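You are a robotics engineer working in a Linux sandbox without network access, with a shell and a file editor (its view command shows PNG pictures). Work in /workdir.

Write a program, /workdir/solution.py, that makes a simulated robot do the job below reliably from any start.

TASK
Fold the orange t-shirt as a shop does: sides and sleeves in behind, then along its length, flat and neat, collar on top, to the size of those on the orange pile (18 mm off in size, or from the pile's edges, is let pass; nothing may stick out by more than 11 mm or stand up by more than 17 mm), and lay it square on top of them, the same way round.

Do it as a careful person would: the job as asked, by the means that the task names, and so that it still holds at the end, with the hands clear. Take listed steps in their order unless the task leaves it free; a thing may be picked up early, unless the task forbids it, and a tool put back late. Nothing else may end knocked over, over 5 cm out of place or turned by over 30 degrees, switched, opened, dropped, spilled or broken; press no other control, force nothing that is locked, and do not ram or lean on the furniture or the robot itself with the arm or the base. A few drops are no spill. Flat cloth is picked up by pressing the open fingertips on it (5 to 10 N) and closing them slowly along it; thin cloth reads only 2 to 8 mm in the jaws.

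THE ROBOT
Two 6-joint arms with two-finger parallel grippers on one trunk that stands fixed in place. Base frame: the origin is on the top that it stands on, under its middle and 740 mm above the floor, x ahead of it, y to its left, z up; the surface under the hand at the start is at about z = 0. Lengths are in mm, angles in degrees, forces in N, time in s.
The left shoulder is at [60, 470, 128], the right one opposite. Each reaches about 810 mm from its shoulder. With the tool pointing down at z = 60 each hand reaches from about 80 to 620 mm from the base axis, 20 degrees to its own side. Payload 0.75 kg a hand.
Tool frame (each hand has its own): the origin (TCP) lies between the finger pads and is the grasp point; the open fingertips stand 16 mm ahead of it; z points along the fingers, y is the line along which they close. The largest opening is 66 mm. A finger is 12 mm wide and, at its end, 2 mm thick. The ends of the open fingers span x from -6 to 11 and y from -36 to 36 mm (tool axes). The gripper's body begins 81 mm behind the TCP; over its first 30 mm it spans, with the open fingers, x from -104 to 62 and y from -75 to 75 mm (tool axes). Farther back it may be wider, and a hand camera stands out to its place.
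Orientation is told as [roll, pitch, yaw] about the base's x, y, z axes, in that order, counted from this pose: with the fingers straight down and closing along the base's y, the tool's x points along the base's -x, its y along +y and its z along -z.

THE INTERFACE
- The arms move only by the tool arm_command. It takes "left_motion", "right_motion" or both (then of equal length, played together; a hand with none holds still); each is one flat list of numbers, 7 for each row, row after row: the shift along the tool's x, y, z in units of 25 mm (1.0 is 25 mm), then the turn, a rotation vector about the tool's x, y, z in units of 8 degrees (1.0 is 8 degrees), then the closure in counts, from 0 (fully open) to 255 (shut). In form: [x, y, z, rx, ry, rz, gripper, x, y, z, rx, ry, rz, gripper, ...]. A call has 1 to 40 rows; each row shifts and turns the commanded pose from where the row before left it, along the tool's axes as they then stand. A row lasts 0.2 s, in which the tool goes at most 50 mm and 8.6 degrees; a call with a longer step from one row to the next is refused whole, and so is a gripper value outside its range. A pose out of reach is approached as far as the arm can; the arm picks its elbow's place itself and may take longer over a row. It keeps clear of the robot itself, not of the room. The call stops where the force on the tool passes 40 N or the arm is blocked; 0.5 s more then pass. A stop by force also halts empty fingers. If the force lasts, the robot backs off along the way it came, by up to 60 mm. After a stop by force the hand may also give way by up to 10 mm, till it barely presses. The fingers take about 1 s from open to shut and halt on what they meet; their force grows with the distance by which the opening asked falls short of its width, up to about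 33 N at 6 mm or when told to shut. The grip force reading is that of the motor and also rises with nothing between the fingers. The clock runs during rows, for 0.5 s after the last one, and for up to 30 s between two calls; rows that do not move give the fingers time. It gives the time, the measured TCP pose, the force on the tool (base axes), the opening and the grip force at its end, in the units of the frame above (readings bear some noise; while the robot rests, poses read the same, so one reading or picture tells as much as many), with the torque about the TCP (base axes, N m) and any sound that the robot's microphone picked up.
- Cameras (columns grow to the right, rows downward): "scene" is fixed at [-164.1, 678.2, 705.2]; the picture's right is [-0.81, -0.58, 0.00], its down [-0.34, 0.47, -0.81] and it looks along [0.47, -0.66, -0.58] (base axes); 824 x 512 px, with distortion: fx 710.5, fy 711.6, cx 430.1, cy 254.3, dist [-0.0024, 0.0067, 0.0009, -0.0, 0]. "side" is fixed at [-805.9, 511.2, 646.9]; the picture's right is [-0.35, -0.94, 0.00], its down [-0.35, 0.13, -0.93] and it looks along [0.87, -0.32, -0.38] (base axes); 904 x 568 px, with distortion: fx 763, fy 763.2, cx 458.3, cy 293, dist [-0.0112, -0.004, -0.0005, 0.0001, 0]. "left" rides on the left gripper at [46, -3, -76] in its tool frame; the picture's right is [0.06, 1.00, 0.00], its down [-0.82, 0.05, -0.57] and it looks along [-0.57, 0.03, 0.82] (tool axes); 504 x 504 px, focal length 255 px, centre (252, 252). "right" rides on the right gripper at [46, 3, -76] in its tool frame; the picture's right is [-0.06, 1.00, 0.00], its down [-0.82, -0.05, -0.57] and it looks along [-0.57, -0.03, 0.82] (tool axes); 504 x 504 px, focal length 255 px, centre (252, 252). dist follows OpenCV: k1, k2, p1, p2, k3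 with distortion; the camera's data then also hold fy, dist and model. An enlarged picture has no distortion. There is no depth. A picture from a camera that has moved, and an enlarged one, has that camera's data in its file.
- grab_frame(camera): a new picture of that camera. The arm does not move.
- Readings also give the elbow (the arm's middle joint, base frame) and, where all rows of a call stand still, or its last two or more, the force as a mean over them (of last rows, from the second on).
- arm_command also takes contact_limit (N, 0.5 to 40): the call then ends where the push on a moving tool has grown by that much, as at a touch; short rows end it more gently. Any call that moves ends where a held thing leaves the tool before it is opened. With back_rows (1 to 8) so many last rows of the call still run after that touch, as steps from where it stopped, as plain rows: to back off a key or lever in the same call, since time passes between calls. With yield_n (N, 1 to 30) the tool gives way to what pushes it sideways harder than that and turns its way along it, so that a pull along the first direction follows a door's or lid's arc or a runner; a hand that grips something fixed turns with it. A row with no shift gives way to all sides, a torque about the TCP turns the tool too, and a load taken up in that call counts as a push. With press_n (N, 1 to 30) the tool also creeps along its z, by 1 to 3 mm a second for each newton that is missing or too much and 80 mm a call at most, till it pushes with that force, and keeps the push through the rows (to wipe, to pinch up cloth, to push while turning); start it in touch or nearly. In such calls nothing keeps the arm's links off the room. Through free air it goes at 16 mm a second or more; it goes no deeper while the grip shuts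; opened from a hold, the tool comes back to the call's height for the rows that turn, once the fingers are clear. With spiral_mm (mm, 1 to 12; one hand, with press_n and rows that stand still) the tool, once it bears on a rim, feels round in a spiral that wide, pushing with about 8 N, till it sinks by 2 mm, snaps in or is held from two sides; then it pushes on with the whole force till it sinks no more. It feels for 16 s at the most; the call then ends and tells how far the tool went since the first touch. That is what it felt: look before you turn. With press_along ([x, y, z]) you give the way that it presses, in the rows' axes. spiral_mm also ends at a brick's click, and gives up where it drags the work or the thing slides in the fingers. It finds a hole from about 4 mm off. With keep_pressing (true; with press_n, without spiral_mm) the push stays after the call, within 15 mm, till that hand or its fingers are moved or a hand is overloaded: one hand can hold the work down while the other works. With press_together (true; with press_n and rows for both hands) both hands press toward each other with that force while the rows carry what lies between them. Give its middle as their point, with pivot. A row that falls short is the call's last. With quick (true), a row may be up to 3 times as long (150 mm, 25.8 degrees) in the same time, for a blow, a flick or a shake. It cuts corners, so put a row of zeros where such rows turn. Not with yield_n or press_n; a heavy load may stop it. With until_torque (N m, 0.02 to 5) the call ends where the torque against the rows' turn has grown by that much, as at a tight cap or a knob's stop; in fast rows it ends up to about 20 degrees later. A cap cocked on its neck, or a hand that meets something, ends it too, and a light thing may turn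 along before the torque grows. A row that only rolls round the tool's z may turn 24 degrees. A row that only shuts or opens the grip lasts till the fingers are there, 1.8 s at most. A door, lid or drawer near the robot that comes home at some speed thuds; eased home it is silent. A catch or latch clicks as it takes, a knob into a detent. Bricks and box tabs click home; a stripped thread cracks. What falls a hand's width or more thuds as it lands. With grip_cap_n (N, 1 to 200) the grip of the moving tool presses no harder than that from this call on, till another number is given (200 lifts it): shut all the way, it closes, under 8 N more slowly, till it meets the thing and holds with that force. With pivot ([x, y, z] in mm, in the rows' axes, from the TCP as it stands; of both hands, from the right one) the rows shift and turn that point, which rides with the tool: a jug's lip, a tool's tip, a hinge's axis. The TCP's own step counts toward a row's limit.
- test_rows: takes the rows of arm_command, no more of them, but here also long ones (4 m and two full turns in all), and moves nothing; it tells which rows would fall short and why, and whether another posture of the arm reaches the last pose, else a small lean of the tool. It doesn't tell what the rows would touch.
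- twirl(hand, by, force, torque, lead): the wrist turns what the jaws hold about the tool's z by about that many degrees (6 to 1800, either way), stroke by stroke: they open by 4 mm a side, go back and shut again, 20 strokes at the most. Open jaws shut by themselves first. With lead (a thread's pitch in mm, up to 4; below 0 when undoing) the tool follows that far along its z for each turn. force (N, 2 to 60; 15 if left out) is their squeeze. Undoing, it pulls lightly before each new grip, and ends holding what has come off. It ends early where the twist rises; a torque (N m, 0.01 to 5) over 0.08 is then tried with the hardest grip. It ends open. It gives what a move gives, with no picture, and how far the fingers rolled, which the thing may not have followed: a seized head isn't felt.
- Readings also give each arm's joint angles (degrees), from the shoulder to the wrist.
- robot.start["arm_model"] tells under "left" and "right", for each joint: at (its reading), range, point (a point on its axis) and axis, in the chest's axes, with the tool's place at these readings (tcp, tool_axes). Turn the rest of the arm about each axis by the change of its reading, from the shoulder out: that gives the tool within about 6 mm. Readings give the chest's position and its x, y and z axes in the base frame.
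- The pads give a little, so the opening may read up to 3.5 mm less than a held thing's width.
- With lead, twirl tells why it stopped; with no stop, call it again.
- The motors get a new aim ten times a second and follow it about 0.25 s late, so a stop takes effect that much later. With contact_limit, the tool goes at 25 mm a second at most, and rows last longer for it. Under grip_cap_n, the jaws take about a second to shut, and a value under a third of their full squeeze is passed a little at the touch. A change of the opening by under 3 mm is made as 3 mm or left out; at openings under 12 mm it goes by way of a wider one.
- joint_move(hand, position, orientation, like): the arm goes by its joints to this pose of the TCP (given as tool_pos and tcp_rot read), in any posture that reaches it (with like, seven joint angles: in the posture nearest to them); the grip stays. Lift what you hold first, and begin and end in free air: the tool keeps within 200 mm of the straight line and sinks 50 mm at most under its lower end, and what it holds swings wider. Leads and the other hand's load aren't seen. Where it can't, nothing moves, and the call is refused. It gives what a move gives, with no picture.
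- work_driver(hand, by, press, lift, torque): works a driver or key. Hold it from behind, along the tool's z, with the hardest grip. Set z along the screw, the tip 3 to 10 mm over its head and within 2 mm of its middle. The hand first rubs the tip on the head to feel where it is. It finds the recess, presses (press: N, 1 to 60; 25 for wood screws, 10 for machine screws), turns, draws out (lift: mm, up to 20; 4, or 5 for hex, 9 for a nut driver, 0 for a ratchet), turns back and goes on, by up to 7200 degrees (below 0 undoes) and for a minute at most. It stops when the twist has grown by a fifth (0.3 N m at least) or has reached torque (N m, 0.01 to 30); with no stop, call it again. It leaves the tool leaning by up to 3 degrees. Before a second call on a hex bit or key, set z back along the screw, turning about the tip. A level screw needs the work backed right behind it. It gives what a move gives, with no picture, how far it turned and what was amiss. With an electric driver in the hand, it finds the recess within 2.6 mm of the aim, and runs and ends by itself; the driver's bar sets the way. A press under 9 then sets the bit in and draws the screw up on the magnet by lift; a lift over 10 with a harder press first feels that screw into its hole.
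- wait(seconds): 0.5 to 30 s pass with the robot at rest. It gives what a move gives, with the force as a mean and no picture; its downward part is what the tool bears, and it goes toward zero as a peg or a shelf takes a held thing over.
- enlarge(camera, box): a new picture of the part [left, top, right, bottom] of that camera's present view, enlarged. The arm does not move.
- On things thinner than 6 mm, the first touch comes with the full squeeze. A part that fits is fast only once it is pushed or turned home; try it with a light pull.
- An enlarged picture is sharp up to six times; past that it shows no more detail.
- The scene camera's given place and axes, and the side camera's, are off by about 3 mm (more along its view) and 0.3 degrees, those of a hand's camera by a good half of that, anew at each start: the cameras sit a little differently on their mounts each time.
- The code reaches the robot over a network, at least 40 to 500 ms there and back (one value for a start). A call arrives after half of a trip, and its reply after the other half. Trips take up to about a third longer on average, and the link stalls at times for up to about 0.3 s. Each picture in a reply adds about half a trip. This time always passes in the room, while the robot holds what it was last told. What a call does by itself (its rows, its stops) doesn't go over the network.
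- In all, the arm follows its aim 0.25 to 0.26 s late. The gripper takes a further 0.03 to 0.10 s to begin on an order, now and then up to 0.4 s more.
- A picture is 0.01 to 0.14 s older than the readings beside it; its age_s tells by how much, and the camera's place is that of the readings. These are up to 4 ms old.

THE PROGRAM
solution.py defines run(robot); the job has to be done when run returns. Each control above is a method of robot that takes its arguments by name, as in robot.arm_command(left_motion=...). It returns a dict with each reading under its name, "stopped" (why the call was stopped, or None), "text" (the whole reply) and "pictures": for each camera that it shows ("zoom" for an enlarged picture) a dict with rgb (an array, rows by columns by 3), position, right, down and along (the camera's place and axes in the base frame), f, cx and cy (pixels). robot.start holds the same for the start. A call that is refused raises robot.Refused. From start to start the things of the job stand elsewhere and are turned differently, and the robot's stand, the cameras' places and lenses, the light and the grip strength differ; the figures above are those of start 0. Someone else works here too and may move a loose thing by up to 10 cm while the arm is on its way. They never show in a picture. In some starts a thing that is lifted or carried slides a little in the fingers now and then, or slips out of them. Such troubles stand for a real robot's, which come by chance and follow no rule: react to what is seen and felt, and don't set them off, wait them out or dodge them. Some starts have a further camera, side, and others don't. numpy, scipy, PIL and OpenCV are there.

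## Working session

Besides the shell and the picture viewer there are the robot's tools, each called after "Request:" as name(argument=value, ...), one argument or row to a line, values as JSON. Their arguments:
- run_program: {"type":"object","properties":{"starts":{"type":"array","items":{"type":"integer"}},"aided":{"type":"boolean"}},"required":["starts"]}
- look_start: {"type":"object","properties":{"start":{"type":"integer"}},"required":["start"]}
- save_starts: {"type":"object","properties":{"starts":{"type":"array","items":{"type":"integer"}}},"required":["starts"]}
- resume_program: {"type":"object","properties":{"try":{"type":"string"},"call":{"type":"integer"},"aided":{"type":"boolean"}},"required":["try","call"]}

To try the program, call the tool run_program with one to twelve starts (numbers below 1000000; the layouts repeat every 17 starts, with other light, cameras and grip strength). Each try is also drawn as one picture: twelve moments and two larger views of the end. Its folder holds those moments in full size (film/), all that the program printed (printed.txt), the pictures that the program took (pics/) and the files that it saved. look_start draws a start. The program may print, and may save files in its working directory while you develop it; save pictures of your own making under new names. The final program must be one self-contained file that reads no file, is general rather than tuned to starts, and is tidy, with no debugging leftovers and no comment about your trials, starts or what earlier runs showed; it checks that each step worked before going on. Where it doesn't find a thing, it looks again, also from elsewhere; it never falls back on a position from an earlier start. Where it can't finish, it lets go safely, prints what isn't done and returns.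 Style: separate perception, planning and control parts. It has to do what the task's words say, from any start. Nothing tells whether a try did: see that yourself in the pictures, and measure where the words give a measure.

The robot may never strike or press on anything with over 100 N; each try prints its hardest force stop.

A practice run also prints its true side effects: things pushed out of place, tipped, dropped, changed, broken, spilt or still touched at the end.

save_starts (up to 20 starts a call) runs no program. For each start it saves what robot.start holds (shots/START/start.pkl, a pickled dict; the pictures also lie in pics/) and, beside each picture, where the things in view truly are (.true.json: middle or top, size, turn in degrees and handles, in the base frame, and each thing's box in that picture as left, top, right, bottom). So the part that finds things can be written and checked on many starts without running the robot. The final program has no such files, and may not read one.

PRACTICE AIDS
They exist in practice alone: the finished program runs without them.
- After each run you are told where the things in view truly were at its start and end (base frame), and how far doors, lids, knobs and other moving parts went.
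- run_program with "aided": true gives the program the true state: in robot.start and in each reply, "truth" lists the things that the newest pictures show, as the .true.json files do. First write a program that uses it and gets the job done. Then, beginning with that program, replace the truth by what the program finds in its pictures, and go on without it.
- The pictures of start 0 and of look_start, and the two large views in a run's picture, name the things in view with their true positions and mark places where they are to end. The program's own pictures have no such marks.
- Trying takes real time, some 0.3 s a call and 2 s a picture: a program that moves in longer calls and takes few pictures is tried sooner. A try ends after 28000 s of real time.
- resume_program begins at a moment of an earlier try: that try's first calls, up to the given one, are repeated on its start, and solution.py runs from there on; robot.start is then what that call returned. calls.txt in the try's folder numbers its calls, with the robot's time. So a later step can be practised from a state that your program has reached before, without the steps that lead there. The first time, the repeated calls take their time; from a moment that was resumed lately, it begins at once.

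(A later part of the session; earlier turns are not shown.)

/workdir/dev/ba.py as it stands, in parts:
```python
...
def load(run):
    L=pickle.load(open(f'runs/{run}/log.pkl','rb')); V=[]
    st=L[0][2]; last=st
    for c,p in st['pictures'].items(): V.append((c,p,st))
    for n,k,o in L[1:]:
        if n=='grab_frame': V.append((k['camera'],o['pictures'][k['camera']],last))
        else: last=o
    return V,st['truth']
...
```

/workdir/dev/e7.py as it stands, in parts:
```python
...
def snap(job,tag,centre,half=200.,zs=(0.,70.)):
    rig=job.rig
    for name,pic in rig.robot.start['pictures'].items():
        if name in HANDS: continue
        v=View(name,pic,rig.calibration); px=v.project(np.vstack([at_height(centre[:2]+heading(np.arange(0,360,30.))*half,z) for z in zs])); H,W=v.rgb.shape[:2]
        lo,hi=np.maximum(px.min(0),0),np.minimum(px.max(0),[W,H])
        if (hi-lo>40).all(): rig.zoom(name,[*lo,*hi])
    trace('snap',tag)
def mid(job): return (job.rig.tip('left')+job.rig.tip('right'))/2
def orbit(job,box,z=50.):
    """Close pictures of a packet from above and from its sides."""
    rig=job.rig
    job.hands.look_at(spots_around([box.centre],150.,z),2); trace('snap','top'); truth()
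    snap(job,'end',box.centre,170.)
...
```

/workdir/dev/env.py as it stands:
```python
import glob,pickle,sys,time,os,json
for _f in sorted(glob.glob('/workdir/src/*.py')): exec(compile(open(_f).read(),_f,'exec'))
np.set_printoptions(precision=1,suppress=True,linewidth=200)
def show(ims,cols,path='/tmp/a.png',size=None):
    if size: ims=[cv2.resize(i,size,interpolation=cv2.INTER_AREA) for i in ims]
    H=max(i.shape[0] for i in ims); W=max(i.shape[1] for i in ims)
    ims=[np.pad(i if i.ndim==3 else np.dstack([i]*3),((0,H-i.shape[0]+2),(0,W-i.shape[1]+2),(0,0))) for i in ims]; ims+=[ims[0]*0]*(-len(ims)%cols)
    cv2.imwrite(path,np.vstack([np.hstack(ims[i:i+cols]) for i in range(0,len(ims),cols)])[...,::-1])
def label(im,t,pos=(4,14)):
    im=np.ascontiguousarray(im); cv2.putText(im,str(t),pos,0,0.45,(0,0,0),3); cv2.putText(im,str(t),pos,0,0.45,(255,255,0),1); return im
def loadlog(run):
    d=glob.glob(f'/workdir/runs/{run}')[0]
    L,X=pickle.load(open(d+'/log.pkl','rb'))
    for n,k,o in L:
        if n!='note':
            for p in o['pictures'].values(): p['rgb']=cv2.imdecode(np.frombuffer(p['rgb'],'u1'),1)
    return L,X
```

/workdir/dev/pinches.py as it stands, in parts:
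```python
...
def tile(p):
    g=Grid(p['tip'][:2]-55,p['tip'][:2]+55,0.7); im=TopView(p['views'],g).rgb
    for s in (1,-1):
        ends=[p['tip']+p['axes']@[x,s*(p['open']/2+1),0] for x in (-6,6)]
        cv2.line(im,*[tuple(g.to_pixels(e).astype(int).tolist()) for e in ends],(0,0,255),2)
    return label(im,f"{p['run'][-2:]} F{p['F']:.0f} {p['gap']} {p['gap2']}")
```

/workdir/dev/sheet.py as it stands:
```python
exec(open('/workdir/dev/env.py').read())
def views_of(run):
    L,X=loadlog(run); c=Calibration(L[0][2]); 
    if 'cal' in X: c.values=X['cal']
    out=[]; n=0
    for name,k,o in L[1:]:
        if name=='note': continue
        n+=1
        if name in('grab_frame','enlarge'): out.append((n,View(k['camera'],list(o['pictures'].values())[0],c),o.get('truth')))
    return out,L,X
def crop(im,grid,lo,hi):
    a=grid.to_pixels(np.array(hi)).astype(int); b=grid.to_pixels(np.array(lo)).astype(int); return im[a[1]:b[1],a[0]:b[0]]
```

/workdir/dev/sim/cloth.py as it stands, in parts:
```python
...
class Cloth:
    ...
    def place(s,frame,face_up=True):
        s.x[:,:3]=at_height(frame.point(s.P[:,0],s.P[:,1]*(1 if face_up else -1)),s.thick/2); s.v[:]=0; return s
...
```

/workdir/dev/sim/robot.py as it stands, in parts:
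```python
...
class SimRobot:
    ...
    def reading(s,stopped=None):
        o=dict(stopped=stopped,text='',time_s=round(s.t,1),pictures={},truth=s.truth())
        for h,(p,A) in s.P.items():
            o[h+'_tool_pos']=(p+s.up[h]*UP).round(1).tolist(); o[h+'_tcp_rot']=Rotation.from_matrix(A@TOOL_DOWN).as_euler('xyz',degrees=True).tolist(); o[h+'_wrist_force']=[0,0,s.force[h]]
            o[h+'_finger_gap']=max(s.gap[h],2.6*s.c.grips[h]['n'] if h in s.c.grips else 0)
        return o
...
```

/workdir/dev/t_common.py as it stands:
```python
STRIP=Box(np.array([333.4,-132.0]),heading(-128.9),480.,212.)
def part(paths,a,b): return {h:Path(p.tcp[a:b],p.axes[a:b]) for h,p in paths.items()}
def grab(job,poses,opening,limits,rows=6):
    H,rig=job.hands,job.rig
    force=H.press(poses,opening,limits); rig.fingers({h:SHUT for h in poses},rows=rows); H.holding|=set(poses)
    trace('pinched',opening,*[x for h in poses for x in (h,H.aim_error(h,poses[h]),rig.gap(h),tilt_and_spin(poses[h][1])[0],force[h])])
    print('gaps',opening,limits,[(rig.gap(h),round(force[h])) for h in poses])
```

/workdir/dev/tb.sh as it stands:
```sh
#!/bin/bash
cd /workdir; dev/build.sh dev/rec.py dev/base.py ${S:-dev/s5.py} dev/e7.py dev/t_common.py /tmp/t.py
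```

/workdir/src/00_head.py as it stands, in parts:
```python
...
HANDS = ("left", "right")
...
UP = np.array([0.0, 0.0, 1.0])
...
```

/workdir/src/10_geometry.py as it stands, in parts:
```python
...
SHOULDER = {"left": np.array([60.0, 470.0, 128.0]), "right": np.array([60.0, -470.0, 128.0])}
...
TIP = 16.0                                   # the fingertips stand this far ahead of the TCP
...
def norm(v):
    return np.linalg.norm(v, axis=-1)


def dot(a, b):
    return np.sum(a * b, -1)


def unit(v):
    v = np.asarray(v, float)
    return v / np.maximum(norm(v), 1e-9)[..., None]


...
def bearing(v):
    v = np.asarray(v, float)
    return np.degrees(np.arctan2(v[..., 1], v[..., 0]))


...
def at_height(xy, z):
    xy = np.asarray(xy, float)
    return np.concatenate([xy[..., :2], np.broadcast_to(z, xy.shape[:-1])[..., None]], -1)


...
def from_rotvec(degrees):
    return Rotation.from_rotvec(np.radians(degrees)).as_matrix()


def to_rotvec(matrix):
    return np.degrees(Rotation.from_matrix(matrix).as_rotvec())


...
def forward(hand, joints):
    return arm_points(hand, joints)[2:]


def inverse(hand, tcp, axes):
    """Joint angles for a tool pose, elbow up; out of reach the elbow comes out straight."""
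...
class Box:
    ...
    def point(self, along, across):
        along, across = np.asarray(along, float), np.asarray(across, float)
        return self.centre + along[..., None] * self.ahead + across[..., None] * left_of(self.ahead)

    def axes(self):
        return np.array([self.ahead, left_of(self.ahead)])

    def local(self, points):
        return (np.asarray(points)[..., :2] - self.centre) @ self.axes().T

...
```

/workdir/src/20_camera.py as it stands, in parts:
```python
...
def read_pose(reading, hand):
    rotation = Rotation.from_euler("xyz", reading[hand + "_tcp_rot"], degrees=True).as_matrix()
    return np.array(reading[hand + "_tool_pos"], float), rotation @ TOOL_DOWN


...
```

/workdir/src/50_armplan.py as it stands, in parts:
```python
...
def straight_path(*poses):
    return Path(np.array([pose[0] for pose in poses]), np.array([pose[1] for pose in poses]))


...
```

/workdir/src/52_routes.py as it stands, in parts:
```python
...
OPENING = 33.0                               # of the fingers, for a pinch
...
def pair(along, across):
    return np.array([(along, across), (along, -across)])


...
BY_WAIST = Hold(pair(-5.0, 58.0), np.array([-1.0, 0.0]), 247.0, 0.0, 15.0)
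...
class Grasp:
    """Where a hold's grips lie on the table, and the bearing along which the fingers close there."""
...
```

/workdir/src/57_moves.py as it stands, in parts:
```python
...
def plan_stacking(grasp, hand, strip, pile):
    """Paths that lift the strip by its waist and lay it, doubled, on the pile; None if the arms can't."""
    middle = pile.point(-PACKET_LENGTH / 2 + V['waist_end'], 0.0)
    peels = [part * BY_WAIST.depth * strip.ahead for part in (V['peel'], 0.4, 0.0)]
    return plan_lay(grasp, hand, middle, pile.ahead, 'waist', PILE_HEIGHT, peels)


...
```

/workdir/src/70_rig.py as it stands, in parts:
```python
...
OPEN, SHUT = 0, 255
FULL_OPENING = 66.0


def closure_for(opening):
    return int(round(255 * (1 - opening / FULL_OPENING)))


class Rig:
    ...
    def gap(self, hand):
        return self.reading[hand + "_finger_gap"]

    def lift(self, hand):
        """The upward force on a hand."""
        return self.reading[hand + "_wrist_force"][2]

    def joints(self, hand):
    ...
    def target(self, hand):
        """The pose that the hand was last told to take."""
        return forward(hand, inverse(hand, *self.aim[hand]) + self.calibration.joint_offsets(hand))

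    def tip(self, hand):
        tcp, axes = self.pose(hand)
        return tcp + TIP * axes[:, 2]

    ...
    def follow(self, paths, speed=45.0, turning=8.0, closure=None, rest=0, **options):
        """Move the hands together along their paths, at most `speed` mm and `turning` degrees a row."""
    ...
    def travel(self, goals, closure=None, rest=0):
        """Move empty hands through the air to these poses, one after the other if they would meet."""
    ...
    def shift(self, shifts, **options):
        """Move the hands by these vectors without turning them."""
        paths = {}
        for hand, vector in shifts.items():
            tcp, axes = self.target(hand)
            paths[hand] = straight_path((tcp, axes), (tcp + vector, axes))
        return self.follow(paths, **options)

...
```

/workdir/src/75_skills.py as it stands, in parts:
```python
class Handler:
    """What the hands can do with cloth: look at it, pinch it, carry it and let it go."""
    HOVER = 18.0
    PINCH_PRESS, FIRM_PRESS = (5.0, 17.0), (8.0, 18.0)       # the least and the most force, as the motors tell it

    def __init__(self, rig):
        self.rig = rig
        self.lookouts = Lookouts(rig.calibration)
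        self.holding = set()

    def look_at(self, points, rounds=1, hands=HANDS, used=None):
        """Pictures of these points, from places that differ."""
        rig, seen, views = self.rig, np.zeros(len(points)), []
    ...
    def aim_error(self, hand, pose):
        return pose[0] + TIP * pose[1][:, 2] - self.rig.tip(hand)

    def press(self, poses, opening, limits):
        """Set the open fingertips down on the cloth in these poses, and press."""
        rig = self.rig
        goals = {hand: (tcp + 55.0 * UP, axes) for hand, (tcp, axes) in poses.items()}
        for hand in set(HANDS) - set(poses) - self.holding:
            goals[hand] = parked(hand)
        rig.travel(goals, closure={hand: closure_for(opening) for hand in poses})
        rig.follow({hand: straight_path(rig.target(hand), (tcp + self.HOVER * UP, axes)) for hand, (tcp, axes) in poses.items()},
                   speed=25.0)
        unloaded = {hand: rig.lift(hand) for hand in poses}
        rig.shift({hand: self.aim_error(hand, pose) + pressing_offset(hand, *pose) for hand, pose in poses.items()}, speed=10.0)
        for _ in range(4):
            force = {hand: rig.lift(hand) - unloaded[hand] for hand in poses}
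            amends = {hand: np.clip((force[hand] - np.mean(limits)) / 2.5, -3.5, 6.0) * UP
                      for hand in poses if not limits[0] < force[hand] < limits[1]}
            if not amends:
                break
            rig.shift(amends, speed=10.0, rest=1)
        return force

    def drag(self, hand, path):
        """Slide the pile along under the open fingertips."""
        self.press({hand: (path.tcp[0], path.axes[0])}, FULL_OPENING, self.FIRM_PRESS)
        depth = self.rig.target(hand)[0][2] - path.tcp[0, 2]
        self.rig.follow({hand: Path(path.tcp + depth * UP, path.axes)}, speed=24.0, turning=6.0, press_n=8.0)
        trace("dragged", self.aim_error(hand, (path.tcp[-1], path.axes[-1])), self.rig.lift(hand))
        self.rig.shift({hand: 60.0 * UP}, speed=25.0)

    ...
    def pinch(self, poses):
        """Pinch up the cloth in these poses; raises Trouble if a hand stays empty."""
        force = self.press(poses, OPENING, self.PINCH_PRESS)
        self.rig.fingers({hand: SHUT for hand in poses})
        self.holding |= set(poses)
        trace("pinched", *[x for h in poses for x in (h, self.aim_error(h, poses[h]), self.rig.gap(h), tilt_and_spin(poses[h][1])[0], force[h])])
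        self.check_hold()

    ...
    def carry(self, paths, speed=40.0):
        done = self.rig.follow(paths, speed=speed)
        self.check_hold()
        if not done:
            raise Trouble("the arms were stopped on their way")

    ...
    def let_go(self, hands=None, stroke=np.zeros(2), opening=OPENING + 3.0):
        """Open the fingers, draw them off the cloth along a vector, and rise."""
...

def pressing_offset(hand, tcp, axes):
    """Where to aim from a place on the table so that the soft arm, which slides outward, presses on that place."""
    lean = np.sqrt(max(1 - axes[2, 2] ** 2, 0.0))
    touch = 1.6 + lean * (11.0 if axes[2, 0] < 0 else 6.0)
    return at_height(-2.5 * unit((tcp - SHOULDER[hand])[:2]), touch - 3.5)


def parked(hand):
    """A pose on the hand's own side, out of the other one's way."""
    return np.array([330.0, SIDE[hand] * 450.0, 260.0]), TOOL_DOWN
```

View /tmp/a.png

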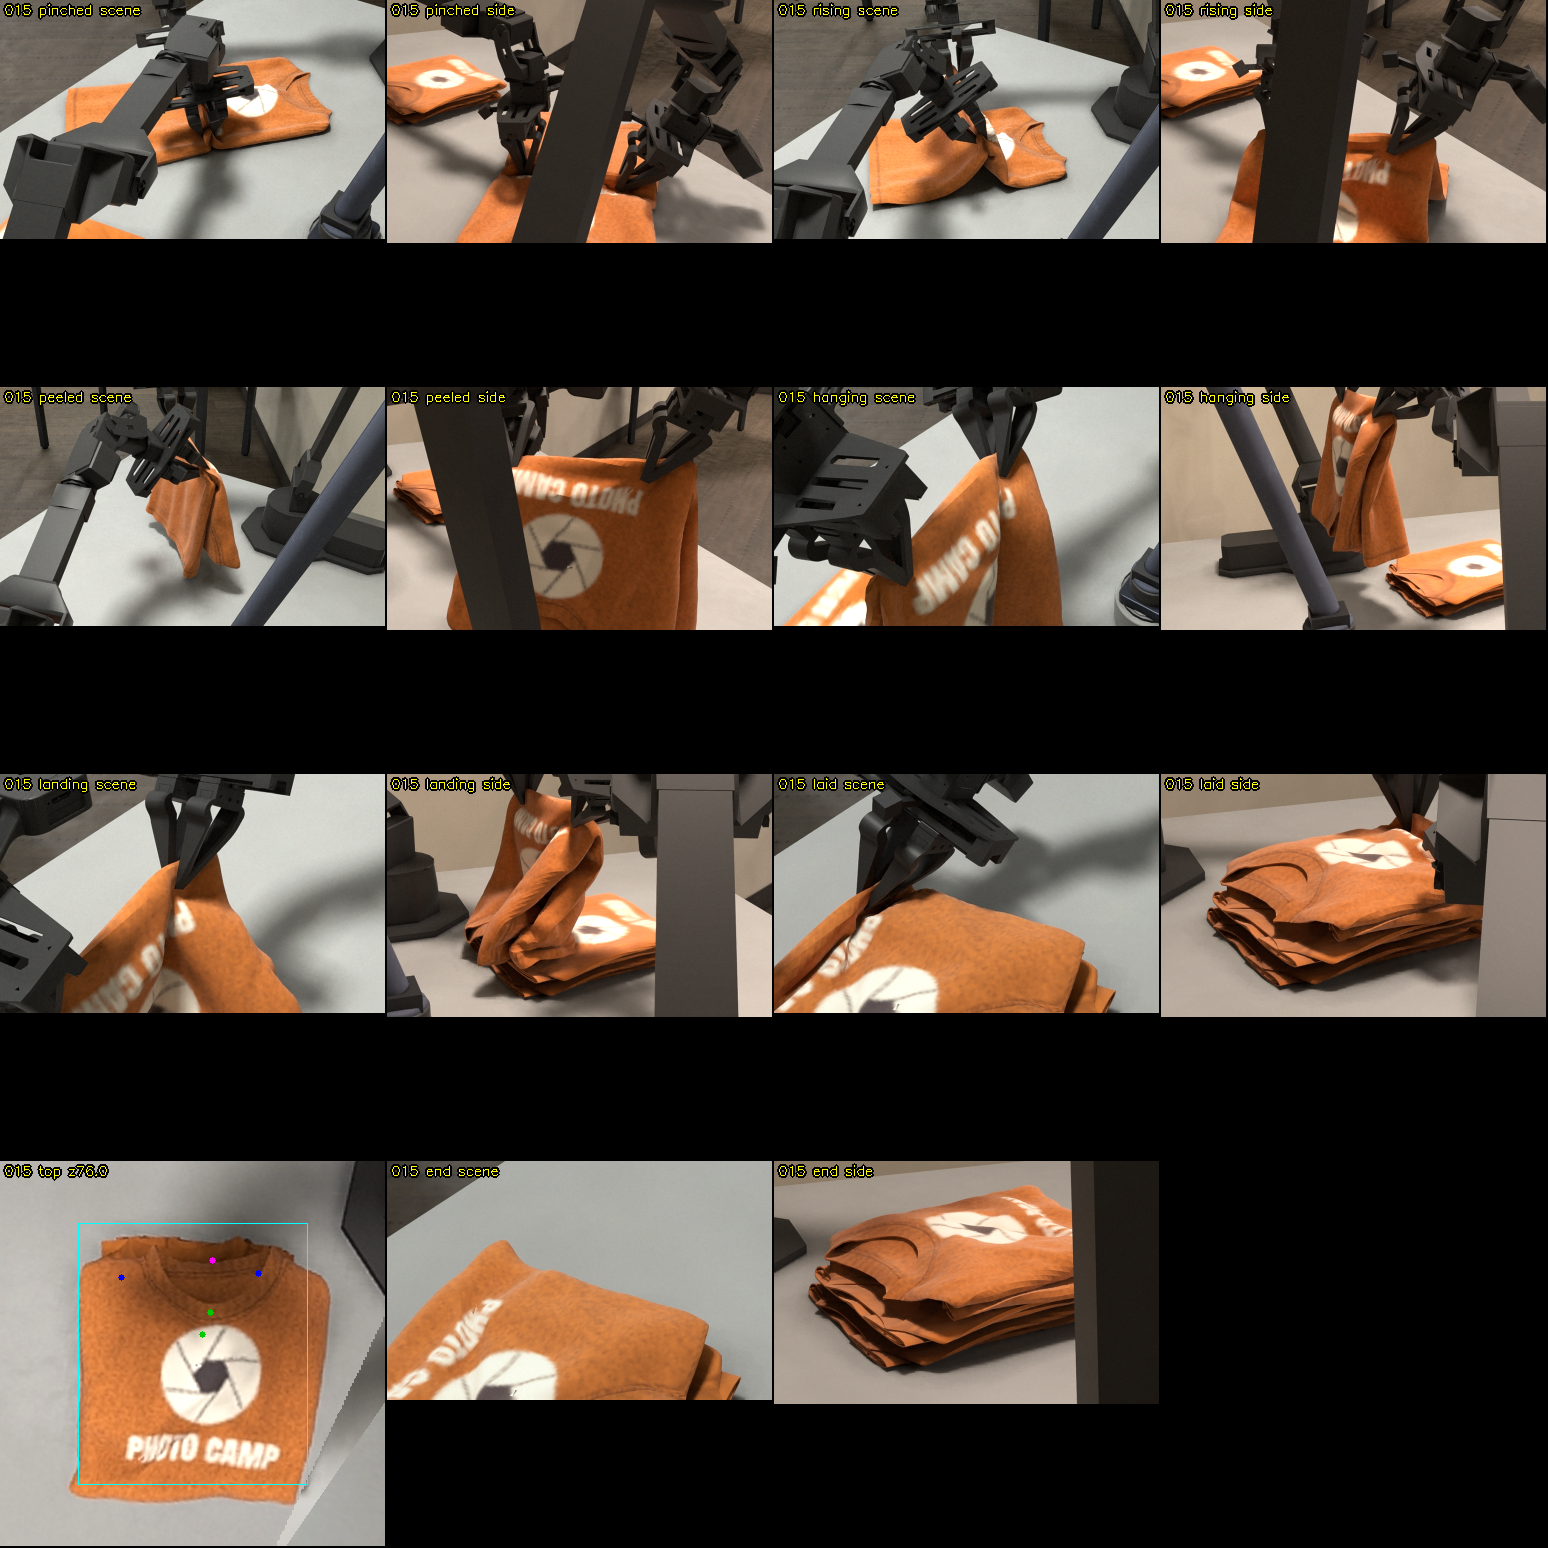

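```bash
cd /workdir; python3 - <<'E'
exec(open('/workdir/dev/env.py').read())
L,X=loadlog('015_start5'); C=[e for e in L if e[0] not in('note','start')]
for n in (8,27):
    name,k,o=C[n-1]; print(np.array(k['left_motion']).reshape(-1,7).tolist()); print(o['text'][:300])
L,X=loadlog('014_start5'); C=[e for e in L if e[0] not in('note','start')]
name,k,o=C[157]; print(np.array(k['left_motion']).reshape(-1,7).tolist())
E
sed -n 148,180p runs/015_start5/calls.txt; grep -n "def fingers" -A8 runs/014_start5/solution.py
```

```text
[[0.0, 0.0, -0.006, 0.0, 0.0, 0.0, 32.0], [0.0, 0.0, -0.006, 0.0, 0.0, 0.0, 64.0], [0.0, 0.0, -0.006, 0.0, 0.0, 0.0, 96.0], [0.0, 0.0, -0.006, 0.0, 0.0, 0.0, 128.0], [0.0, 0.0, -0.006, 0.0, 0.0, 0.0, 159.0], [0.0, 0.0, -0.006, 0.0, 0.0, 0.0, 191.0], [0.0, 0.0, -0.006, 0.0, 0.0, 0.0, 223.0], [0.0, 0.0, -0.006, 0.0, 0.0, 0.0, 255.0], [0.0, 0.0, -0.006, 0.0, 0.0, 0.0, 255.0]]
time_s: 307.4
left_tool_pos: [287.6, -87.0, 19.9]
left_tcp_rot: [-1.5, -7.1, -40.1]
left_wrist_force: [4.3, -10.6, 7.4]
left_wrist_torque: [0.19, 0.14, 0.05]
left_finger_gap: 8.5
left_gripper_force: 4.5
left_joint angles: [68.4, 54.8, 0.0, 41.9, -2.1, 76.4, 28.6]
left_elbow: [163.0, 209.9, 253.1]
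ri
[[0.0, 0.0, -0.006, 0.0, 0.0, 0.0, 216.0], [0.0, 0.0, -0.006, 0.0, 0.0, 0.0, 178.0], [0.0, 0.0, -0.006, 0.0, 0.0, 0.0, 139.0], [0.0, 0.0, -0.006, 0.0, 0.0, 0.0, 139.0]]
time_s: 331.1
left_tool_pos: [364.9, 329.4, 81.3]
left_tcp_rot: [-3.5, -16.5, -80.6]
left_wrist_force: [0.3, -0.6, -0.6]
left_wrist_torque: [0.06, 0.01, 0.0]
left_finger_gap: 30.0
left_gripper_force: 0.0
left_joint angles: [15.1, 0.5, 0.0, 120.7, 19.7, 56.8, -76.6]
left_elbow: [120.1, 454.1, 428.0]

[[0.0, 0.0, -0.006, 0.0, 0.0, 0.0, 216.0], [0.0, 0.0, -0.006, 0.0, 0.0, 0.0, 178.0], [0.0, 0.0, -0.006, 0.0, 0.0, 0.0, 139.0], [0.0, 0.0, -0.006, 0.0, 0.0, 0.0, 139.0]]
148 286.0 s grab_frame
149 286.2 s grab_frame
150 292.3 s arm_command
151 293.5 s arm_command
152 294.7 s arm_command
153 295.7 s arm_command
154 296.7 s arm_command
155 297.7 s arm_command
156 298.8 s arm_command
157 307.4 s arm_command
158 307.5 s enlarge
159 307.7 s enlarge
160 309.6 s arm_command
161 309.7 s enlarge
162 309.9 s enlarge
163 312.1 s arm_command
164 312.2 s enlarge
165 312.4 s enlarge
166 316.5 s arm_command
167 316.6 s enlarge
168 316.8 s enlarge
169 319.0 s arm_command
170 319.2 s enlarge
171 319.4 s enlarge
172 321.7 s arm_command
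173 323.1 s arm_command
174 323.2 s enlarge
175 323.4 s enlarge
176 331.1 s arm_command
177 332.8 s arm_command
178 335.4 s arm_command
179 335.5 s grab_frame
180 335.7 s grab_frame
764:def fingers_fit(top, wanted, closing, opening, reach=45.0):
765-    """The place nearest to the wanted one where both open fingertips come down on the cloth."""
766-    depth = ndimage.distance_transform_edt(top.mask) * top.grid.step - top.grid.step / 2
767-    offsets = np.mgrid[-reach:reach + 1:1.5, -reach:reach + 1:1.5].reshape(2, -1).T
768-    along = heading(closing)
769-    ends = np.array([way * opening / 2 * along + aside * left_of(along) for way in (1, -1) for aside in (-5.0, 5.0)])
770-    inside = top.grid.sample(depth, wanted + offsets[:, None] + ends).min(1)
771-    return at_height(wanted + offsets[(norm(offsets) + 12.0 * np.maximum(2.5 - inside, 0)).argmin()], 0.0)
772-
--
1807:    def fingers(self, closures, rows=4):
1808-        """Open or shut the fingers over so many rows, in which the hands all but stand still."""
1809-        steps = np.tile([0.0, 0.0, -0.15, 0.0, 0.0, 0.0], (rows + 1, 1))
1810-        share = np.minimum(np.arange(1, rows + 2) / rows, 1.0)
1811-        return self.send({hand: np.column_stack([steps, np.round(self.closure[hand] + share * (goal - self.closure[hand]))])
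1812-                          for hand, goal in closures.items()})
1813-
1814-
1815-class Handler:
```

```bash
cd /workdir; python3 - <<'E'
exec(open('/workdir/dev/env.py').read())
def step(a,k,h):
    tcp,ax=a
    for row in np.array(k.get(h+'_motion',[])).reshape(-1,7)*[25,25,25,8,8,8,1]: tcp,ax=tcp+ax@row[:3],ax@from_rotvec(row[3:6])
    return tcp,ax
for run in ['014_start5','014_start6','014_start12','014_start13','014_start14']:
    L,X=pickle.load(open(f'runs/{run}/log.pkl','rb')); C=[e for e in L if e[0]=='arm_command']; aim={h:read_pose(L[0][2],h) for h in HANDS}
    for i,(name,k,o) in enumerate(C):
        for h in HANDS:
            if h+'_motion' not in k: continue
            before=aim[h]; aim[h]=step(aim[h],k,h)
            if 'press_n' in k:
                r=read_pose(o,h); A=r; B=(aim[h][0]+aim[h][1][:,2]*dot(r[0]-aim[h][0],aim[h][1][:,2]),aim[h][1]); print(run,i,'err at end',(aim[h][0]-r[0]).round(1),to_rotvec(aim[h][1]@r[1].T).round(1))
                e={'A':[],'B':[]}
                for _,k2,o2 in C[i+1:i+4]:
                    A,B=step(A,k2,h),step(B,k2,h); r2=read_pose(o2,h)
                    for n,P in(('A',A),('B',B)): e[n].append(np.r_[P[0]-r2[0],to_rotvec(P[1]@r2[1].T)])
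                for n in e: print('    ',n,np.array(e[n]).round(1).tolist())
            if 'press_n' in k or o['stopped']: aim[h]=read_pose(o,h)
E
```

```text
014_start5 97 err at end [-4.1 -4.4 -3.2] [ 0.3  0.6 -0.2]
     A [[6.6, 2.3, 10.3, -0.7, -1.1, 0.2], [3.2, 3.4, 3.4, -0.4, -0.3, 0.4], [0.5, 6.2, 6.2, -0.1, -1.2, -0.1]]
     B [[3.2, -2.3, 10.4, -0.4, -0.5, 0.0], [1.8, -2.4, 3.1, -0.1, 0.4, 0.2], [-0.1, 0.3, 6.9, 0.2, -0.6, -0.2]]
014_start5 119 err at end [ 4.5 14.1 -5.1] [ 1.  -0.1  0.9]
     A [[3.2, -10.4, 11.1, -1.6, -1.0, -0.6], [-6.3, -3.9, 12.3, -1.1, -1.4, -0.7], [-1.5, -5.4, 5.3, -0.9, -0.8, -0.5]]
     B [[7.6, 2.7, 10.8, -0.6, -1.1, 0.3], [-2.7, 5.0, 12.1, -0.1, -1.5, 0.2], [2.3, 5.2, 5.2, 0.1, -0.9, 0.4]]
014_start6 101 err at end [-11.6  -8.9  -5.1] [ 0.1  0.9 -1. ]
     A [[9.9, 9.5, 22.4, -1.1, -1.9, 1.0], [-2.0, 10.7, 17.1, -1.0, -1.5, 1.1], [4.8, 11.2, 9.5, -0.4, -1.1, 0.9]]
     B [[-0.7, 0.6, 22.5, -1.1, -1.0, -0.0], [-9.3, 3.6, 19.2, -1.0, -0.5, 0.1], [-2.7, 2.7, 10.2, -0.3, -0.1, -0.1]]
014_start12 96 err at end [-4.9 -7.3 -5.4] [ 0.2  0.5 -0.7]
     A [[6.2, 7.2, 20.5, -0.8, -1.7, 0.7], [-2.6, 11.3, 18.4, -0.9, -2.0, 1.1], [-0.8, 10.8, 19.0, -0.8, -1.6, 0.8]]
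     B [[1.8, -0.4, 20.3, -0.7, -1.2, 0.0], [-4.1, 3.6, 19.0, -0.7, -1.6, 0.4], [-3.5, 2.6, 18.9, -0.6, -1.1, 0.1]]
014_start13 77 err at end [-15.9   8.3  16.2] [ 5.  22.   2.1]
     A [[6.2, -0.4, 10.5, 0.9, -1.3, -0.9], [2.0, -6.3, 10.0, 1.1, -1.3, -1.0], [-6.1, -1.4, 9.5, -0.6, -1.7, -0.5]]
     B [[9.6, 3.2, 16.4, 5.8, 20.7, 0.9], [80.6, -18.2, -2.2, 5.9, 20.7, 0.8], [137.2, -22.8, -60.3, 4.4, 20.3, 1.6]]
014_start14 91 err at end [-14.   -7.8  -6.6] [ 0.2  1.1 -1.1]
     A [[13.8, 7.9, 12.0, -0.6, -1.0, 1.2], [4.5, 10.1, 19.3, -1.3, -1.4, 1.2], [7.1, 8.9, 12.3, -1.0, -1.4, 0.8]]
     B [[0.7, -0.2, 11.4, -0.4, 0.1, 0.1], [-0.9, 1.2, 19.3, -1.1, -0.3, 0.2], [-0.2, 2.7, 14.8, -0.8, -0.2, -0.3]]
014_start14 112 err at end [ 5.7 25.3 -0.1] [0.7 0.  2.4]
     A [[1.0, -14.3, 20.8, -0.7, -2.8, -1.2], [-9.0, -9.3, 12.9, -0.8, -2.2, -1.1], [-7.7, -11.7, 11.5, -0.5, -2.0, -1.1]]
     B [[6.7, 10.3, 21.7, 0.1, -2.7, 1.2], [-3.9, 8.8, 14.0, -0.1, -2.1, 1.3], [0.0, 9.7, 11.8, 0.2, -2.0, 1.3]]
014_start14 123 err at end [-2.3 -0.7 -2.1] [-0.2 -0.  -0.1]
     A [[4.6, -12.7, 21.3, -0.5, -2.8, -1.0], [-6.4, -11.2, 12.4, -0.6, -2.3, -0.9], [-4.0, -12.6, 10.7, -0.4, -2.1, -1.0]]
     B [[2.2, -13.3, 21.2, -0.7, -2.8, -1.1], [-8.8, -10.6, 12.1, -0.8, -2.4, -1.1], [-6.5, -12.5, 10.6, -0.6, -2.1, -1.1]]
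```

```bash
cd /workdir; cat > /tmp/k.py <<'E'
exec(open('/workdir/dev/env.py').read())
def step(a,k,h):
    tcp,ax=a
    for row in np.array(k.get(h+'_motion',[])).reshape(-1,7)*[25,25,25,8,8,8,1]: tcp,ax=tcp+ax@row[:3],ax@from_rotvec(row[3:6])
    return tcp,ax
D=[]
for run in sorted(glob.glob('runs/01[2-4]_*')):
    try: L,X=pickle.load(open(run+'/log.pkl','rb'))
    except: continue
    aim={h:read_pose(L[0][2],h) for h in HANDS}; hist={h:[] for h in HANDS}; cal=X.get('cal'); bad=False
    for name,k,o in L[1:]:
        if name=='arm_command':
            for n,h in enumerate(HANDS):
                if h+'_motion' not in k: continue
                aim[h]=step(aim[h],k,h); r=read_pose(o,h)
                if 'press_n' in k: bad=True
                if o['stopped']: aim[h]=r
                t,A=forward(h,inverse(h,*r)+cal[n]); tip=t+TIP*A[:,2]
                hist[h].append(np.r_[aim[h][0]-r[0],o[h+'_wrist_force'],tip,o[h+'_finger_gap'],norm((tip-SHOULDER[h])[:2]),dot(unit((tip-SHOULDER[h])[:2]),(aim[h][0]-r[0])[:2])])
        if name=='note' and o.startswith('pinched') and not bad:
            for h in HANDS:
                if h in o:
                    H=np.array(hist[h][-8:]); k0=np.nonzero(H[:,8]>45)[0]
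                    if len(k0): H=H[k0[-1]:]; D.append(H)
r=np.array([H[-2,10] for H in D]); print(len(D))
for lo,hi in((200,350),(350,420),(420,490),(490,550),(550,620),(620,800)):
    S=[H for H in D if lo<H[-2,10]<=hi and len(H)>3]
    f=lambda v:'%.1f±%.1f'%(np.median(v),np.std(v))
    dk=[(H[j+1,5]-H[j,5])/(H[j,2]-H[j+1,2]) for H in S for j in range(2,len(H)-2) if abs(H[j,2]-H[j+1,2])>1.5]
    print(lo,hi,len(S),'sag55',f([H[0,2] for H in S]),'sag hover',f([H[1,2] for H in S]),'Fhover',f([H[1,5] for H in S]),'pen',f([H[-2,2] for H in S]),'F',f([H[-2,5] for H in S]),'tipz',f([H[-2,8] for H in S]),'k',f(dk),len(dk),'Fshut',f([H[-1,5] for H in S]))
E
python3 /tmp/k.py
```

```text
Traceback (most recent call last):
  File "/tmp/k.py", line 18, in <module>
    t,A=forward(h,inverse(h,*r)+cal[n]); tip=t+TIP*A[:,2]
                                ~~~^^^
TypeError: 'NoneType' object is not subscriptable
```

```bash
cd /workdir; sed -i "s/; cal=X.get('cal'); bad=False/; cal=X.get('cal',np.zeros((2,6))); bad=False/" /tmp/k.py; python3 /tmp/k.py 2>&1 | grep -v Warn
```

```text
377
200 350 54 sag55 1.6±14.2 sag hover -1.5±13.8 Fhover 3.7±0.6 pen -4.5±15.3 F 14.1±3.2 tipz 2.6±2.3 k 3.4±3.8 21 Fshut 11.1±4.2
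350 420 39 sag55 0.0±54.0 sag hover -2.5±57.6 Fhover 3.1±0.8 pen -6.1±60.3 F 12.9±3.0 tipz 2.6±1.5 k 2.3±0.5 6 Fshut 11.4±2.7
420 490 72 sag55 -1.3±50.7 sag hover -2.1±51.6 Fhover 3.3±0.5 pen -7.0±56.1 F 10.9±2.8 tipz 1.9±4.9 k 1.6±0.8 34 Fshut 9.6±2.7
490 550 80 sag55 -1.3±55.1 sag hover -2.6±51.8 Fhover 3.2±0.8 pen -7.3±48.8 F 11.0±2.0 tipz 2.0±1.9 k 1.4±0.6 37 Fshut 8.7±2.3
550 620 84 sag55 0.2±63.1 sag hover -3.1±58.3 Fhover 3.0±1.2 pen -7.7±54.9 F 10.8±1.9 tipz 2.4±2.2 k 0.9±0.6 31 Fshut 7.3±2.5
620 800 39 sag55 2.9±76.4 sag hover -1.8±70.3 Fhover 3.1±0.6 pen -9.1±66.3 F 9.4±0.9 tipz 4.1±2.5 k 0.5±0.6 54 Fshut 6.9±2.3
```

```bash
cd /workdir; python3 - <<'E'
import re
p='src/75_skills.py'; s=open(p).read()
a=s.index('    def press(self'); b=s.index('    def drag(self')
s=s[:a]+'''    def press(self, poses, opening, force):
        """Set the open fingertips down on the cloth in these poses, and press with this force."""
        rig = self.rig
        goals = {hand: (tcp + 60.0 * UP, axes) for hand, (tcp, axes) in poses.items()}
        for hand in set(HANDS) - set(poses) - self.holding:
            goals[hand] = parked(hand)
        rig.travel(goals, closure={hand: closure_for(opening) for hand in poses})
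        rig.follow({hand: straight_path(rig.target(hand), (tcp + self.HOVER * UP, axes)) for hand, (tcp, axes) in poses.items()},
                   speed=25.0)
        rig.shift({hand: self.aim_error(hand, pose) + pressing_offset(hand, *pose, force) for hand, pose in poses.items()}, speed=12.0)
        for _ in range(3):
            excess = {hand: rig.pressure(hand) - force for hand in poses}
            amends = {hand: np.clip(excess[hand], -8.0, 12.0) * compliance(hand, poses[hand][0]) * UP
                      for hand in poses if not -2.5 < excess[hand] < 6.0}
            if not amends:
                break
            rig.shift(amends, speed=12.0, rest=1)
        return {hand: rig.pressure(hand) for hand in poses}

'''+s[b:]
s=s.replace("HOVER = 18.0","HOVER = 24.0").replace("    PINCH_PRESS, FIRM_PRESS = (5.0, 17.0), (8.0, 18.0)       # the least and the most force, as the motors tell it\n","")
s=s.replace("FULL_OPENING, self.FIRM_PRESS)","FULL_OPENING, 11.0)").replace("force = self.press(poses, OPENING, self.PINCH_PRESS)","force = self.press(poses, OPENING, 10.0)").replace("self.rig.lift(h","self.rig.pressure(h")
a=s.index('def pressing_offset'); b=s.index('def parked')
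s=s[:a]+'''def compliance(hand, place):
    """By how many mm the soft arm gives for each newton with which it presses on this place."""
    return (norm((place - SHOULDER[hand])[:2]) / 570.0) ** 2


def pressing_offset(hand, tcp, axes, force):
    """Where to aim from a place on the table so that the soft arm, which slides outward, presses on that place."""
    lean = np.sqrt(max(1 - axes[2, 2] ** 2, 0.0))
    touch = 1.6 + lean * (11.0 if axes[2, 0] < 0 else 6.0)
    return at_height(-0.3 * force * unit((tcp - SHOULDER[hand])[:2]), touch - force * compliance(hand, tcp))


'''+s[b:]
open(p,'w').write(s)
p='src/70_rig.py'; s=open(p).read()
s=s.replace('''    def lift(self, hand):
        """The upward force on a hand."""
        return self.reading[hand + "_wrist_force"][2]
''','''    def pressure(self, hand):
        """The force with which a hand that has come down presses on what is under it."""
        return self.reading[hand + "_wrist_force"][2] - JOINT_FRICTION
''').replace("FULL_OPENING = 66.0\n","FULL_OPENING = 66.0\nJOINT_FRICTION = 3.2                         # N; it shows as an upward force on a hand that moves down\n")
open(p,'w').write(s)
E
cat >> dev/t_common.py <<'E'
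def air_fold(job,w=64.,at=-5.,force=13.,opening=66.,snaps=('hanging',),rows=6,speed=36.,stroke=0.,release=30.,**v):
    H,rig=job.hands,job.rig; s=STRIP; V.update(v)
    grasp=Grasp(BY_WAIST,at_height(s.point(*pair(at,w).T),0.),bearing(s.ahead),True)
    paths=plan_stacking(grasp,job.site.on_left,s,job.pile)
    grab(job,{h:(p.tcp[0],p.axes[0]) for h,p in paths.items()},opening,force,rows)
    if 'hanging' in snaps: H.carry(part(paths,0,15),speed); snap(job,'hanging',mid(job),160.,(40.,330.)); H.carry(part(paths,14,None),speed)
    else: H.carry(paths,speed)
    rig.shift({h:H.aim_error(h,(p.tcp[-1],p.axes[-1])) for h,p in paths.items()},speed=10.,rest=1)
    print('held',[rig.gap(h) for h in paths],[job.pile.local(rig.tip(h)).round() for h in paths])
    H.let_go(opening=release,stroke=-stroke*job.pile.ahead)
    orbit(job,job.pile)
E
cat > /tmp/t.py <<'E'
def trial(job): air_fold(job,w=54.,at=-8.,force=14.,waist_end=30.)
E
dev/tb.sh; python3 dev/mock.py
```

```text
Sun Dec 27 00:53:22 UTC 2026
gaps 66.0 14.0 [(5.0, 13), (5.0, 19)]
held [5.0, 5.0] [array([-92.,  56.]), array([-92., -56.])]
real 3
sim s 27.700000000000003
# lay plan waist 40.0 35.5 -41.4
# pinched 66.0 right [2.6, 3.1, -1.9] 5.0 [-20.4, 16.5] 12.6 left [1.8, -4.0, -2.0] 5.0 [11.7, -9.4] 19.0
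```

Request:
resume_program(
  try="014_start5",
  call=149,
  aided=true,
)

```text
start 5: the program ran to its end; ended at 329 s after 20 calls; force stops 0; side effects: none; picture: runs/016_start5/film.png
truly, at the start (base frame, mm): orange t-shirt middle [213.0, -14.0, 30.0], its own corners (two of the hem, then the upper outer ends) [[285.0, -49.0, 2.0], [229.0, 12.0, 4.0], [241.0, 68.0, 1.0], [250.0, -112.0, 1.0]], the middle of its top edge [120.0, 30.0, 9.0], 18% lying open; folded orange t-shirt middle [273.0, 269.0, 31.0], turned 102.0 degrees; folded orange t-shirt middle [260.0, 267.0, 10.0], turned 99.0 degrees
truly, at the end (base frame, mm): orange t-shirt middle [274.0, 244.0, 57.0], its own corners (two of the hem, then the upper outer ends) [[188.0, 159.0, 50.0], [195.0, 285.0, 52.0], [213.0, 245.0, 55.0], [213.0, 224.0, 55.0]], the middle of its top edge [153.0, 227.0, 61.0], 29% lying open; folded orange t-shirt middle [266.0, 240.0, 31.0], turned 102.0 degrees; folded orange t-shirt middle [253.0, 241.0, 10.0], turned 99.0 degrees
gaps 66.0 14.0 [(4.8, 14), (7.2, 13)]
held [4.5, 6.8] [array([-93.,  56.]), array([-94., -54.])]
real 354
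```

```bash
cd /workdir; CAM=side python3 dev/tv.py 500 016; cut -c1-170 runs/016_start5/trace.txt | grep -v "enlarge\|grab_f" | head -12
```

```text
016_start5 top [[93, 63, 50], [60, -59, 52], [51, -16, 55], [55, 5, 55], [113, -11, 61]] 91.0
# lay plan waist 40.0 35.5 -41.4
1 arm_command rows=10 t=292.2 real=4 {'quick': True} l:[288.4, -92.5, 72.0] F[-6.0, 15.7, -0.9] g65.8 r:[389.0, -158.3, 81.3] F[0.8, 1.5, 2.9] g65.8
2 arm_command rows=3 t=293.4 real=1 {} l:[289.3, -94.8, 41.4] F[1.3, -2.7, 3.7] g65.8 r:[389.9, -158.2, 44.5] F[1.1, 1.4, 3.1] g65.8
3 arm_command rows=4 t=294.8 real=7 {} l:[291.1, -91.5, 19.9] F[1.1, -6.8, 16.1] g65.8 r:[387.8, -159.6, 22.6] F[4.2, 0.7, 14.1] g65.8
4 arm_command rows=2 t=295.8 real=6 {} r:[387.9, -159.6, 22.5] F[4.1, 0.1, 16.8] g66.0
5 arm_command rows=7 t=303.8 real=58 {} l:[301.2, -87.5, 19.6] F[1.0, -0.3, 15.5] g7.2 r:[388.5, -158.6, 22.7] F[0.6, -0.1, 13.7] g4.8
# pinched 66.0 right [2.1, -0.8, -1.5] 4.8 [-20.4, 16.5] 13.6 left [-6.1, -0.4, -3.0] 7.2 [11.7, -9.4] 13.2
6 arm_command rows=25 t=309.6 real=54 {} l:[61.6, 266.6, 333.9] F[0.6, -3.5, 4.1] g6.8 r:[91.8, 142.4, 330.1] F[-5.3, -15.5, -6.7] g4.5
# snap hanging
9 arm_command rows=12 t=313.0 real=61 {} l:[338.6, 314.9, 76.4] F[-6.0, 1.3, 0.3] g6.8 r:[355.9, 195.0, 76.5] F[-9.0, -16.0, 1.7] g4.5
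10 arm_command rows=4 t=314.4 real=46 {} l:[350.5, 317.7, 81.2] F[-7.6, 0.1, -0.6] g6.8 r:[366.3, 193.5, 81.7] F[-9.3, -16.0, -0.6] g4.5
11 arm_command rows=4 t=321.4 real=70 {} l:[351.4, 318.2, 81.3] F[-0.5, 0.8, -0.6] g29.8 r:[371.7, 191.0, 80.5] F[0.3, 1.7, 1.8] g30.5
```

View /tmp/a.png

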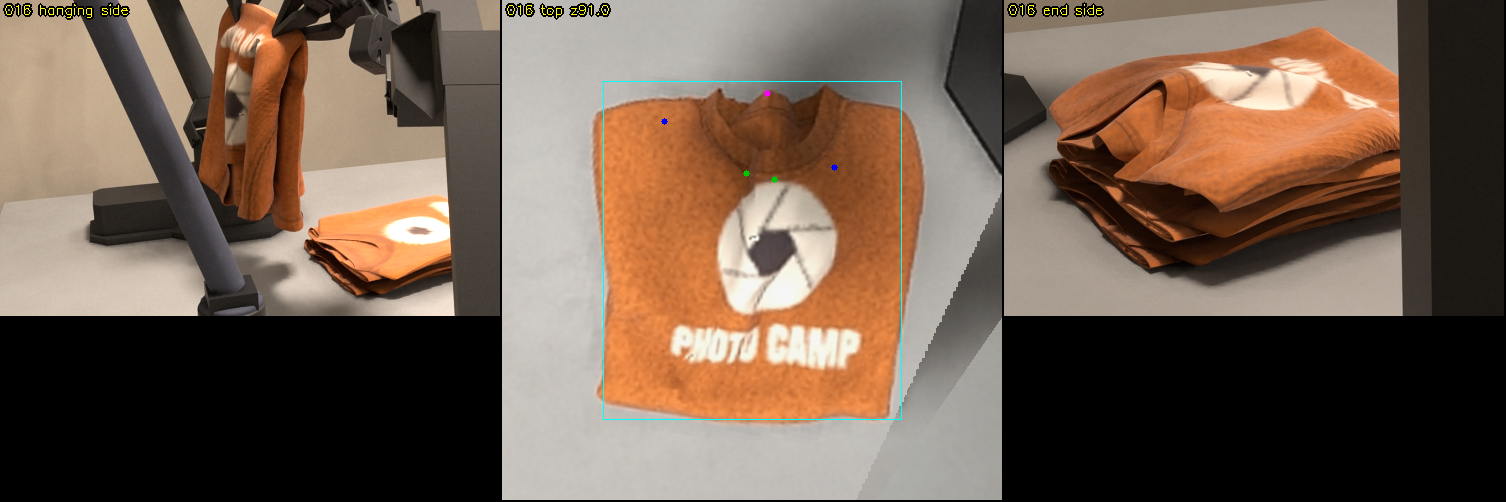

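```bash
cd /workdir; python3 - <<'E'
p='src/70_rig.py'; s=open(p).read()
s=s.replace("steps = np.tile([0.0, 0.0, -0.15, 0.0, 0.0, 0.0], (rows + 1, 1))","steps = np.outer((-1.0) ** np.arange(rows + 1), [0.0, 0.0, 0.6, 0.0, 0.0, 0.0])")
open(p,'w').write(s)
E
cat > /tmp/t.py <<'E'
def trial(job): air_fold(job,w=78.,at=-8.,force=12.,rows=7,waist_end=30.)
E
dev/tb.sh; python3 dev/mock.py
```

```text
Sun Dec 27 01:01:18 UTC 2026
gaps 66.0 12.0 [(5.0, 12), (5.0, 17)]
held [5.0, 5.0] [array([-92.,  80.]), array([-92., -80.])]
real 3
sim s 28.300000000000004
# lay plan waist 40.0 35.6 -41.4
# pinched 66.0 right [2.6, 2.4, -1.9] 5.0 [-14.6, 11.8] 11.6 left [1.3, -3.3, -2.0] 5.0 [2.9, -2.4] 17.3
```

Request:
resume_program(
  try="014_start5",
  call=149,
  aided=true,
)

```text
start 5: the program ran to its end; ended at 322 s after 22 calls; force stops 0; side effects: none; picture: runs/017_start5/film.png
truly, at the start (base frame, mm): orange t-shirt middle [213.0, -14.0, 30.0], its own corners (two of the hem, then the upper outer ends) [[285.0, -49.0, 2.0], [229.0, 12.0, 4.0], [241.0, 68.0, 1.0], [250.0, -112.0, 1.0]], the middle of its top edge [120.0, 30.0, 9.0], 18% lying open; folded orange t-shirt middle [273.0, 269.0, 31.0], turned 102.0 degrees; folded orange t-shirt middle [260.0, 267.0, 10.0], turned 99.0 degrees
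truly, at the end (base frame, mm): orange t-shirt middle [275.0, 244.0, 55.0], its own corners (two of the hem, then the upper outer ends) [[193.0, 168.0, 52.0], [192.0, 292.0, 46.0], [221.0, 243.0, 47.0], [239.0, 231.0, 46.0]], the middle of its top edge [148.0, 228.0, 42.0], 31% lying open; folded orange t-shirt middle [269.0, 240.0, 31.0], turned 102.0 degrees; folded orange t-shirt middle [255.0, 241.0, 10.0], turned 99.0 degrees
gaps 66.0 12.0 [(6.5, 13), (6.5, 12)]
held [6.0, 6.0] [array([-93.,  80.]), array([-95., -77.])]
real 306
```

```bash
cd /workdir; CAM=side python3 dev/tv.py 500 017; cut -c1-170 runs/017_start5/trace.txt | grep -v "enlarge\|grab_f" | sed -n 4,13p
```

```text
017_start5 top [[89, 55, 52], [65, -67, 46], [46, -13, 47], [31, 3, 46], [121, -13, 42]] 78.0
3 arm_command rows=4 t=294.9 real=15 {} l:[271.9, -77.6, 19.7] F[5.1, -16.3, 5.6] g65.8 r:[404.4, -173.4, 22.4] F[3.1, 0.3, 14.3] g65.8
4 arm_command rows=2 t=295.9 real=11 {} l:[272.8, -78.4, 19.3] F[2.9, -13.1, 11.3] g65.8
5 arm_command rows=2 t=296.9 real=11 {} l:[273.7, -79.3, 19.3] F[2.8, -12.1, 12.7] g65.8
6 arm_command rows=2 t=297.9 real=11 {} l:[274.4, -80.1, 19.2] F[2.1, -10.3, 15.6] g65.8
7 arm_command rows=8 t=301.6 real=40 {} l:[284.1, -76.6, 19.1] F[-0.6, 1.5, 11.9] g6.5 r:[404.7, -172.5, 22.6] F[-5.5, -2.1, 11.1] g6.5
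# pinched 66.0 right [2.2, -1.0, -1.2] 6.5 [-14.6, 11.8] 12.6 left [-5.7, 1.1, -1.4] 6.5 [2.9, -2.4] 12.4
8 arm_command rows=26 t=307.6 real=78 {} l:[58.6, 290.5, 335.2] F[0.8, -3.2, 4.2] g6.0 r:[94.1, 121.0, 330.6] F[-5.4, -12.3, -6.1] g6.2
# snap hanging
11 arm_command rows=12 t=311.0 real=44 {} l:[331.5, 336.1, 77.0] F[-5.8, 1.5, 1.3] g6.0 r:[360.3, 172.9, 77.7] F[-8.3, -16.1, 0.0] g6.0
12 arm_command rows=4 t=312.4 real=22 {} l:[347.4, 338.6, 81.6] F[-6.7, 1.3, -1.2] g6.0 r:[369.5, 172.1, 81.6] F[-10.2, -16.4, -1.2] g6.0
```

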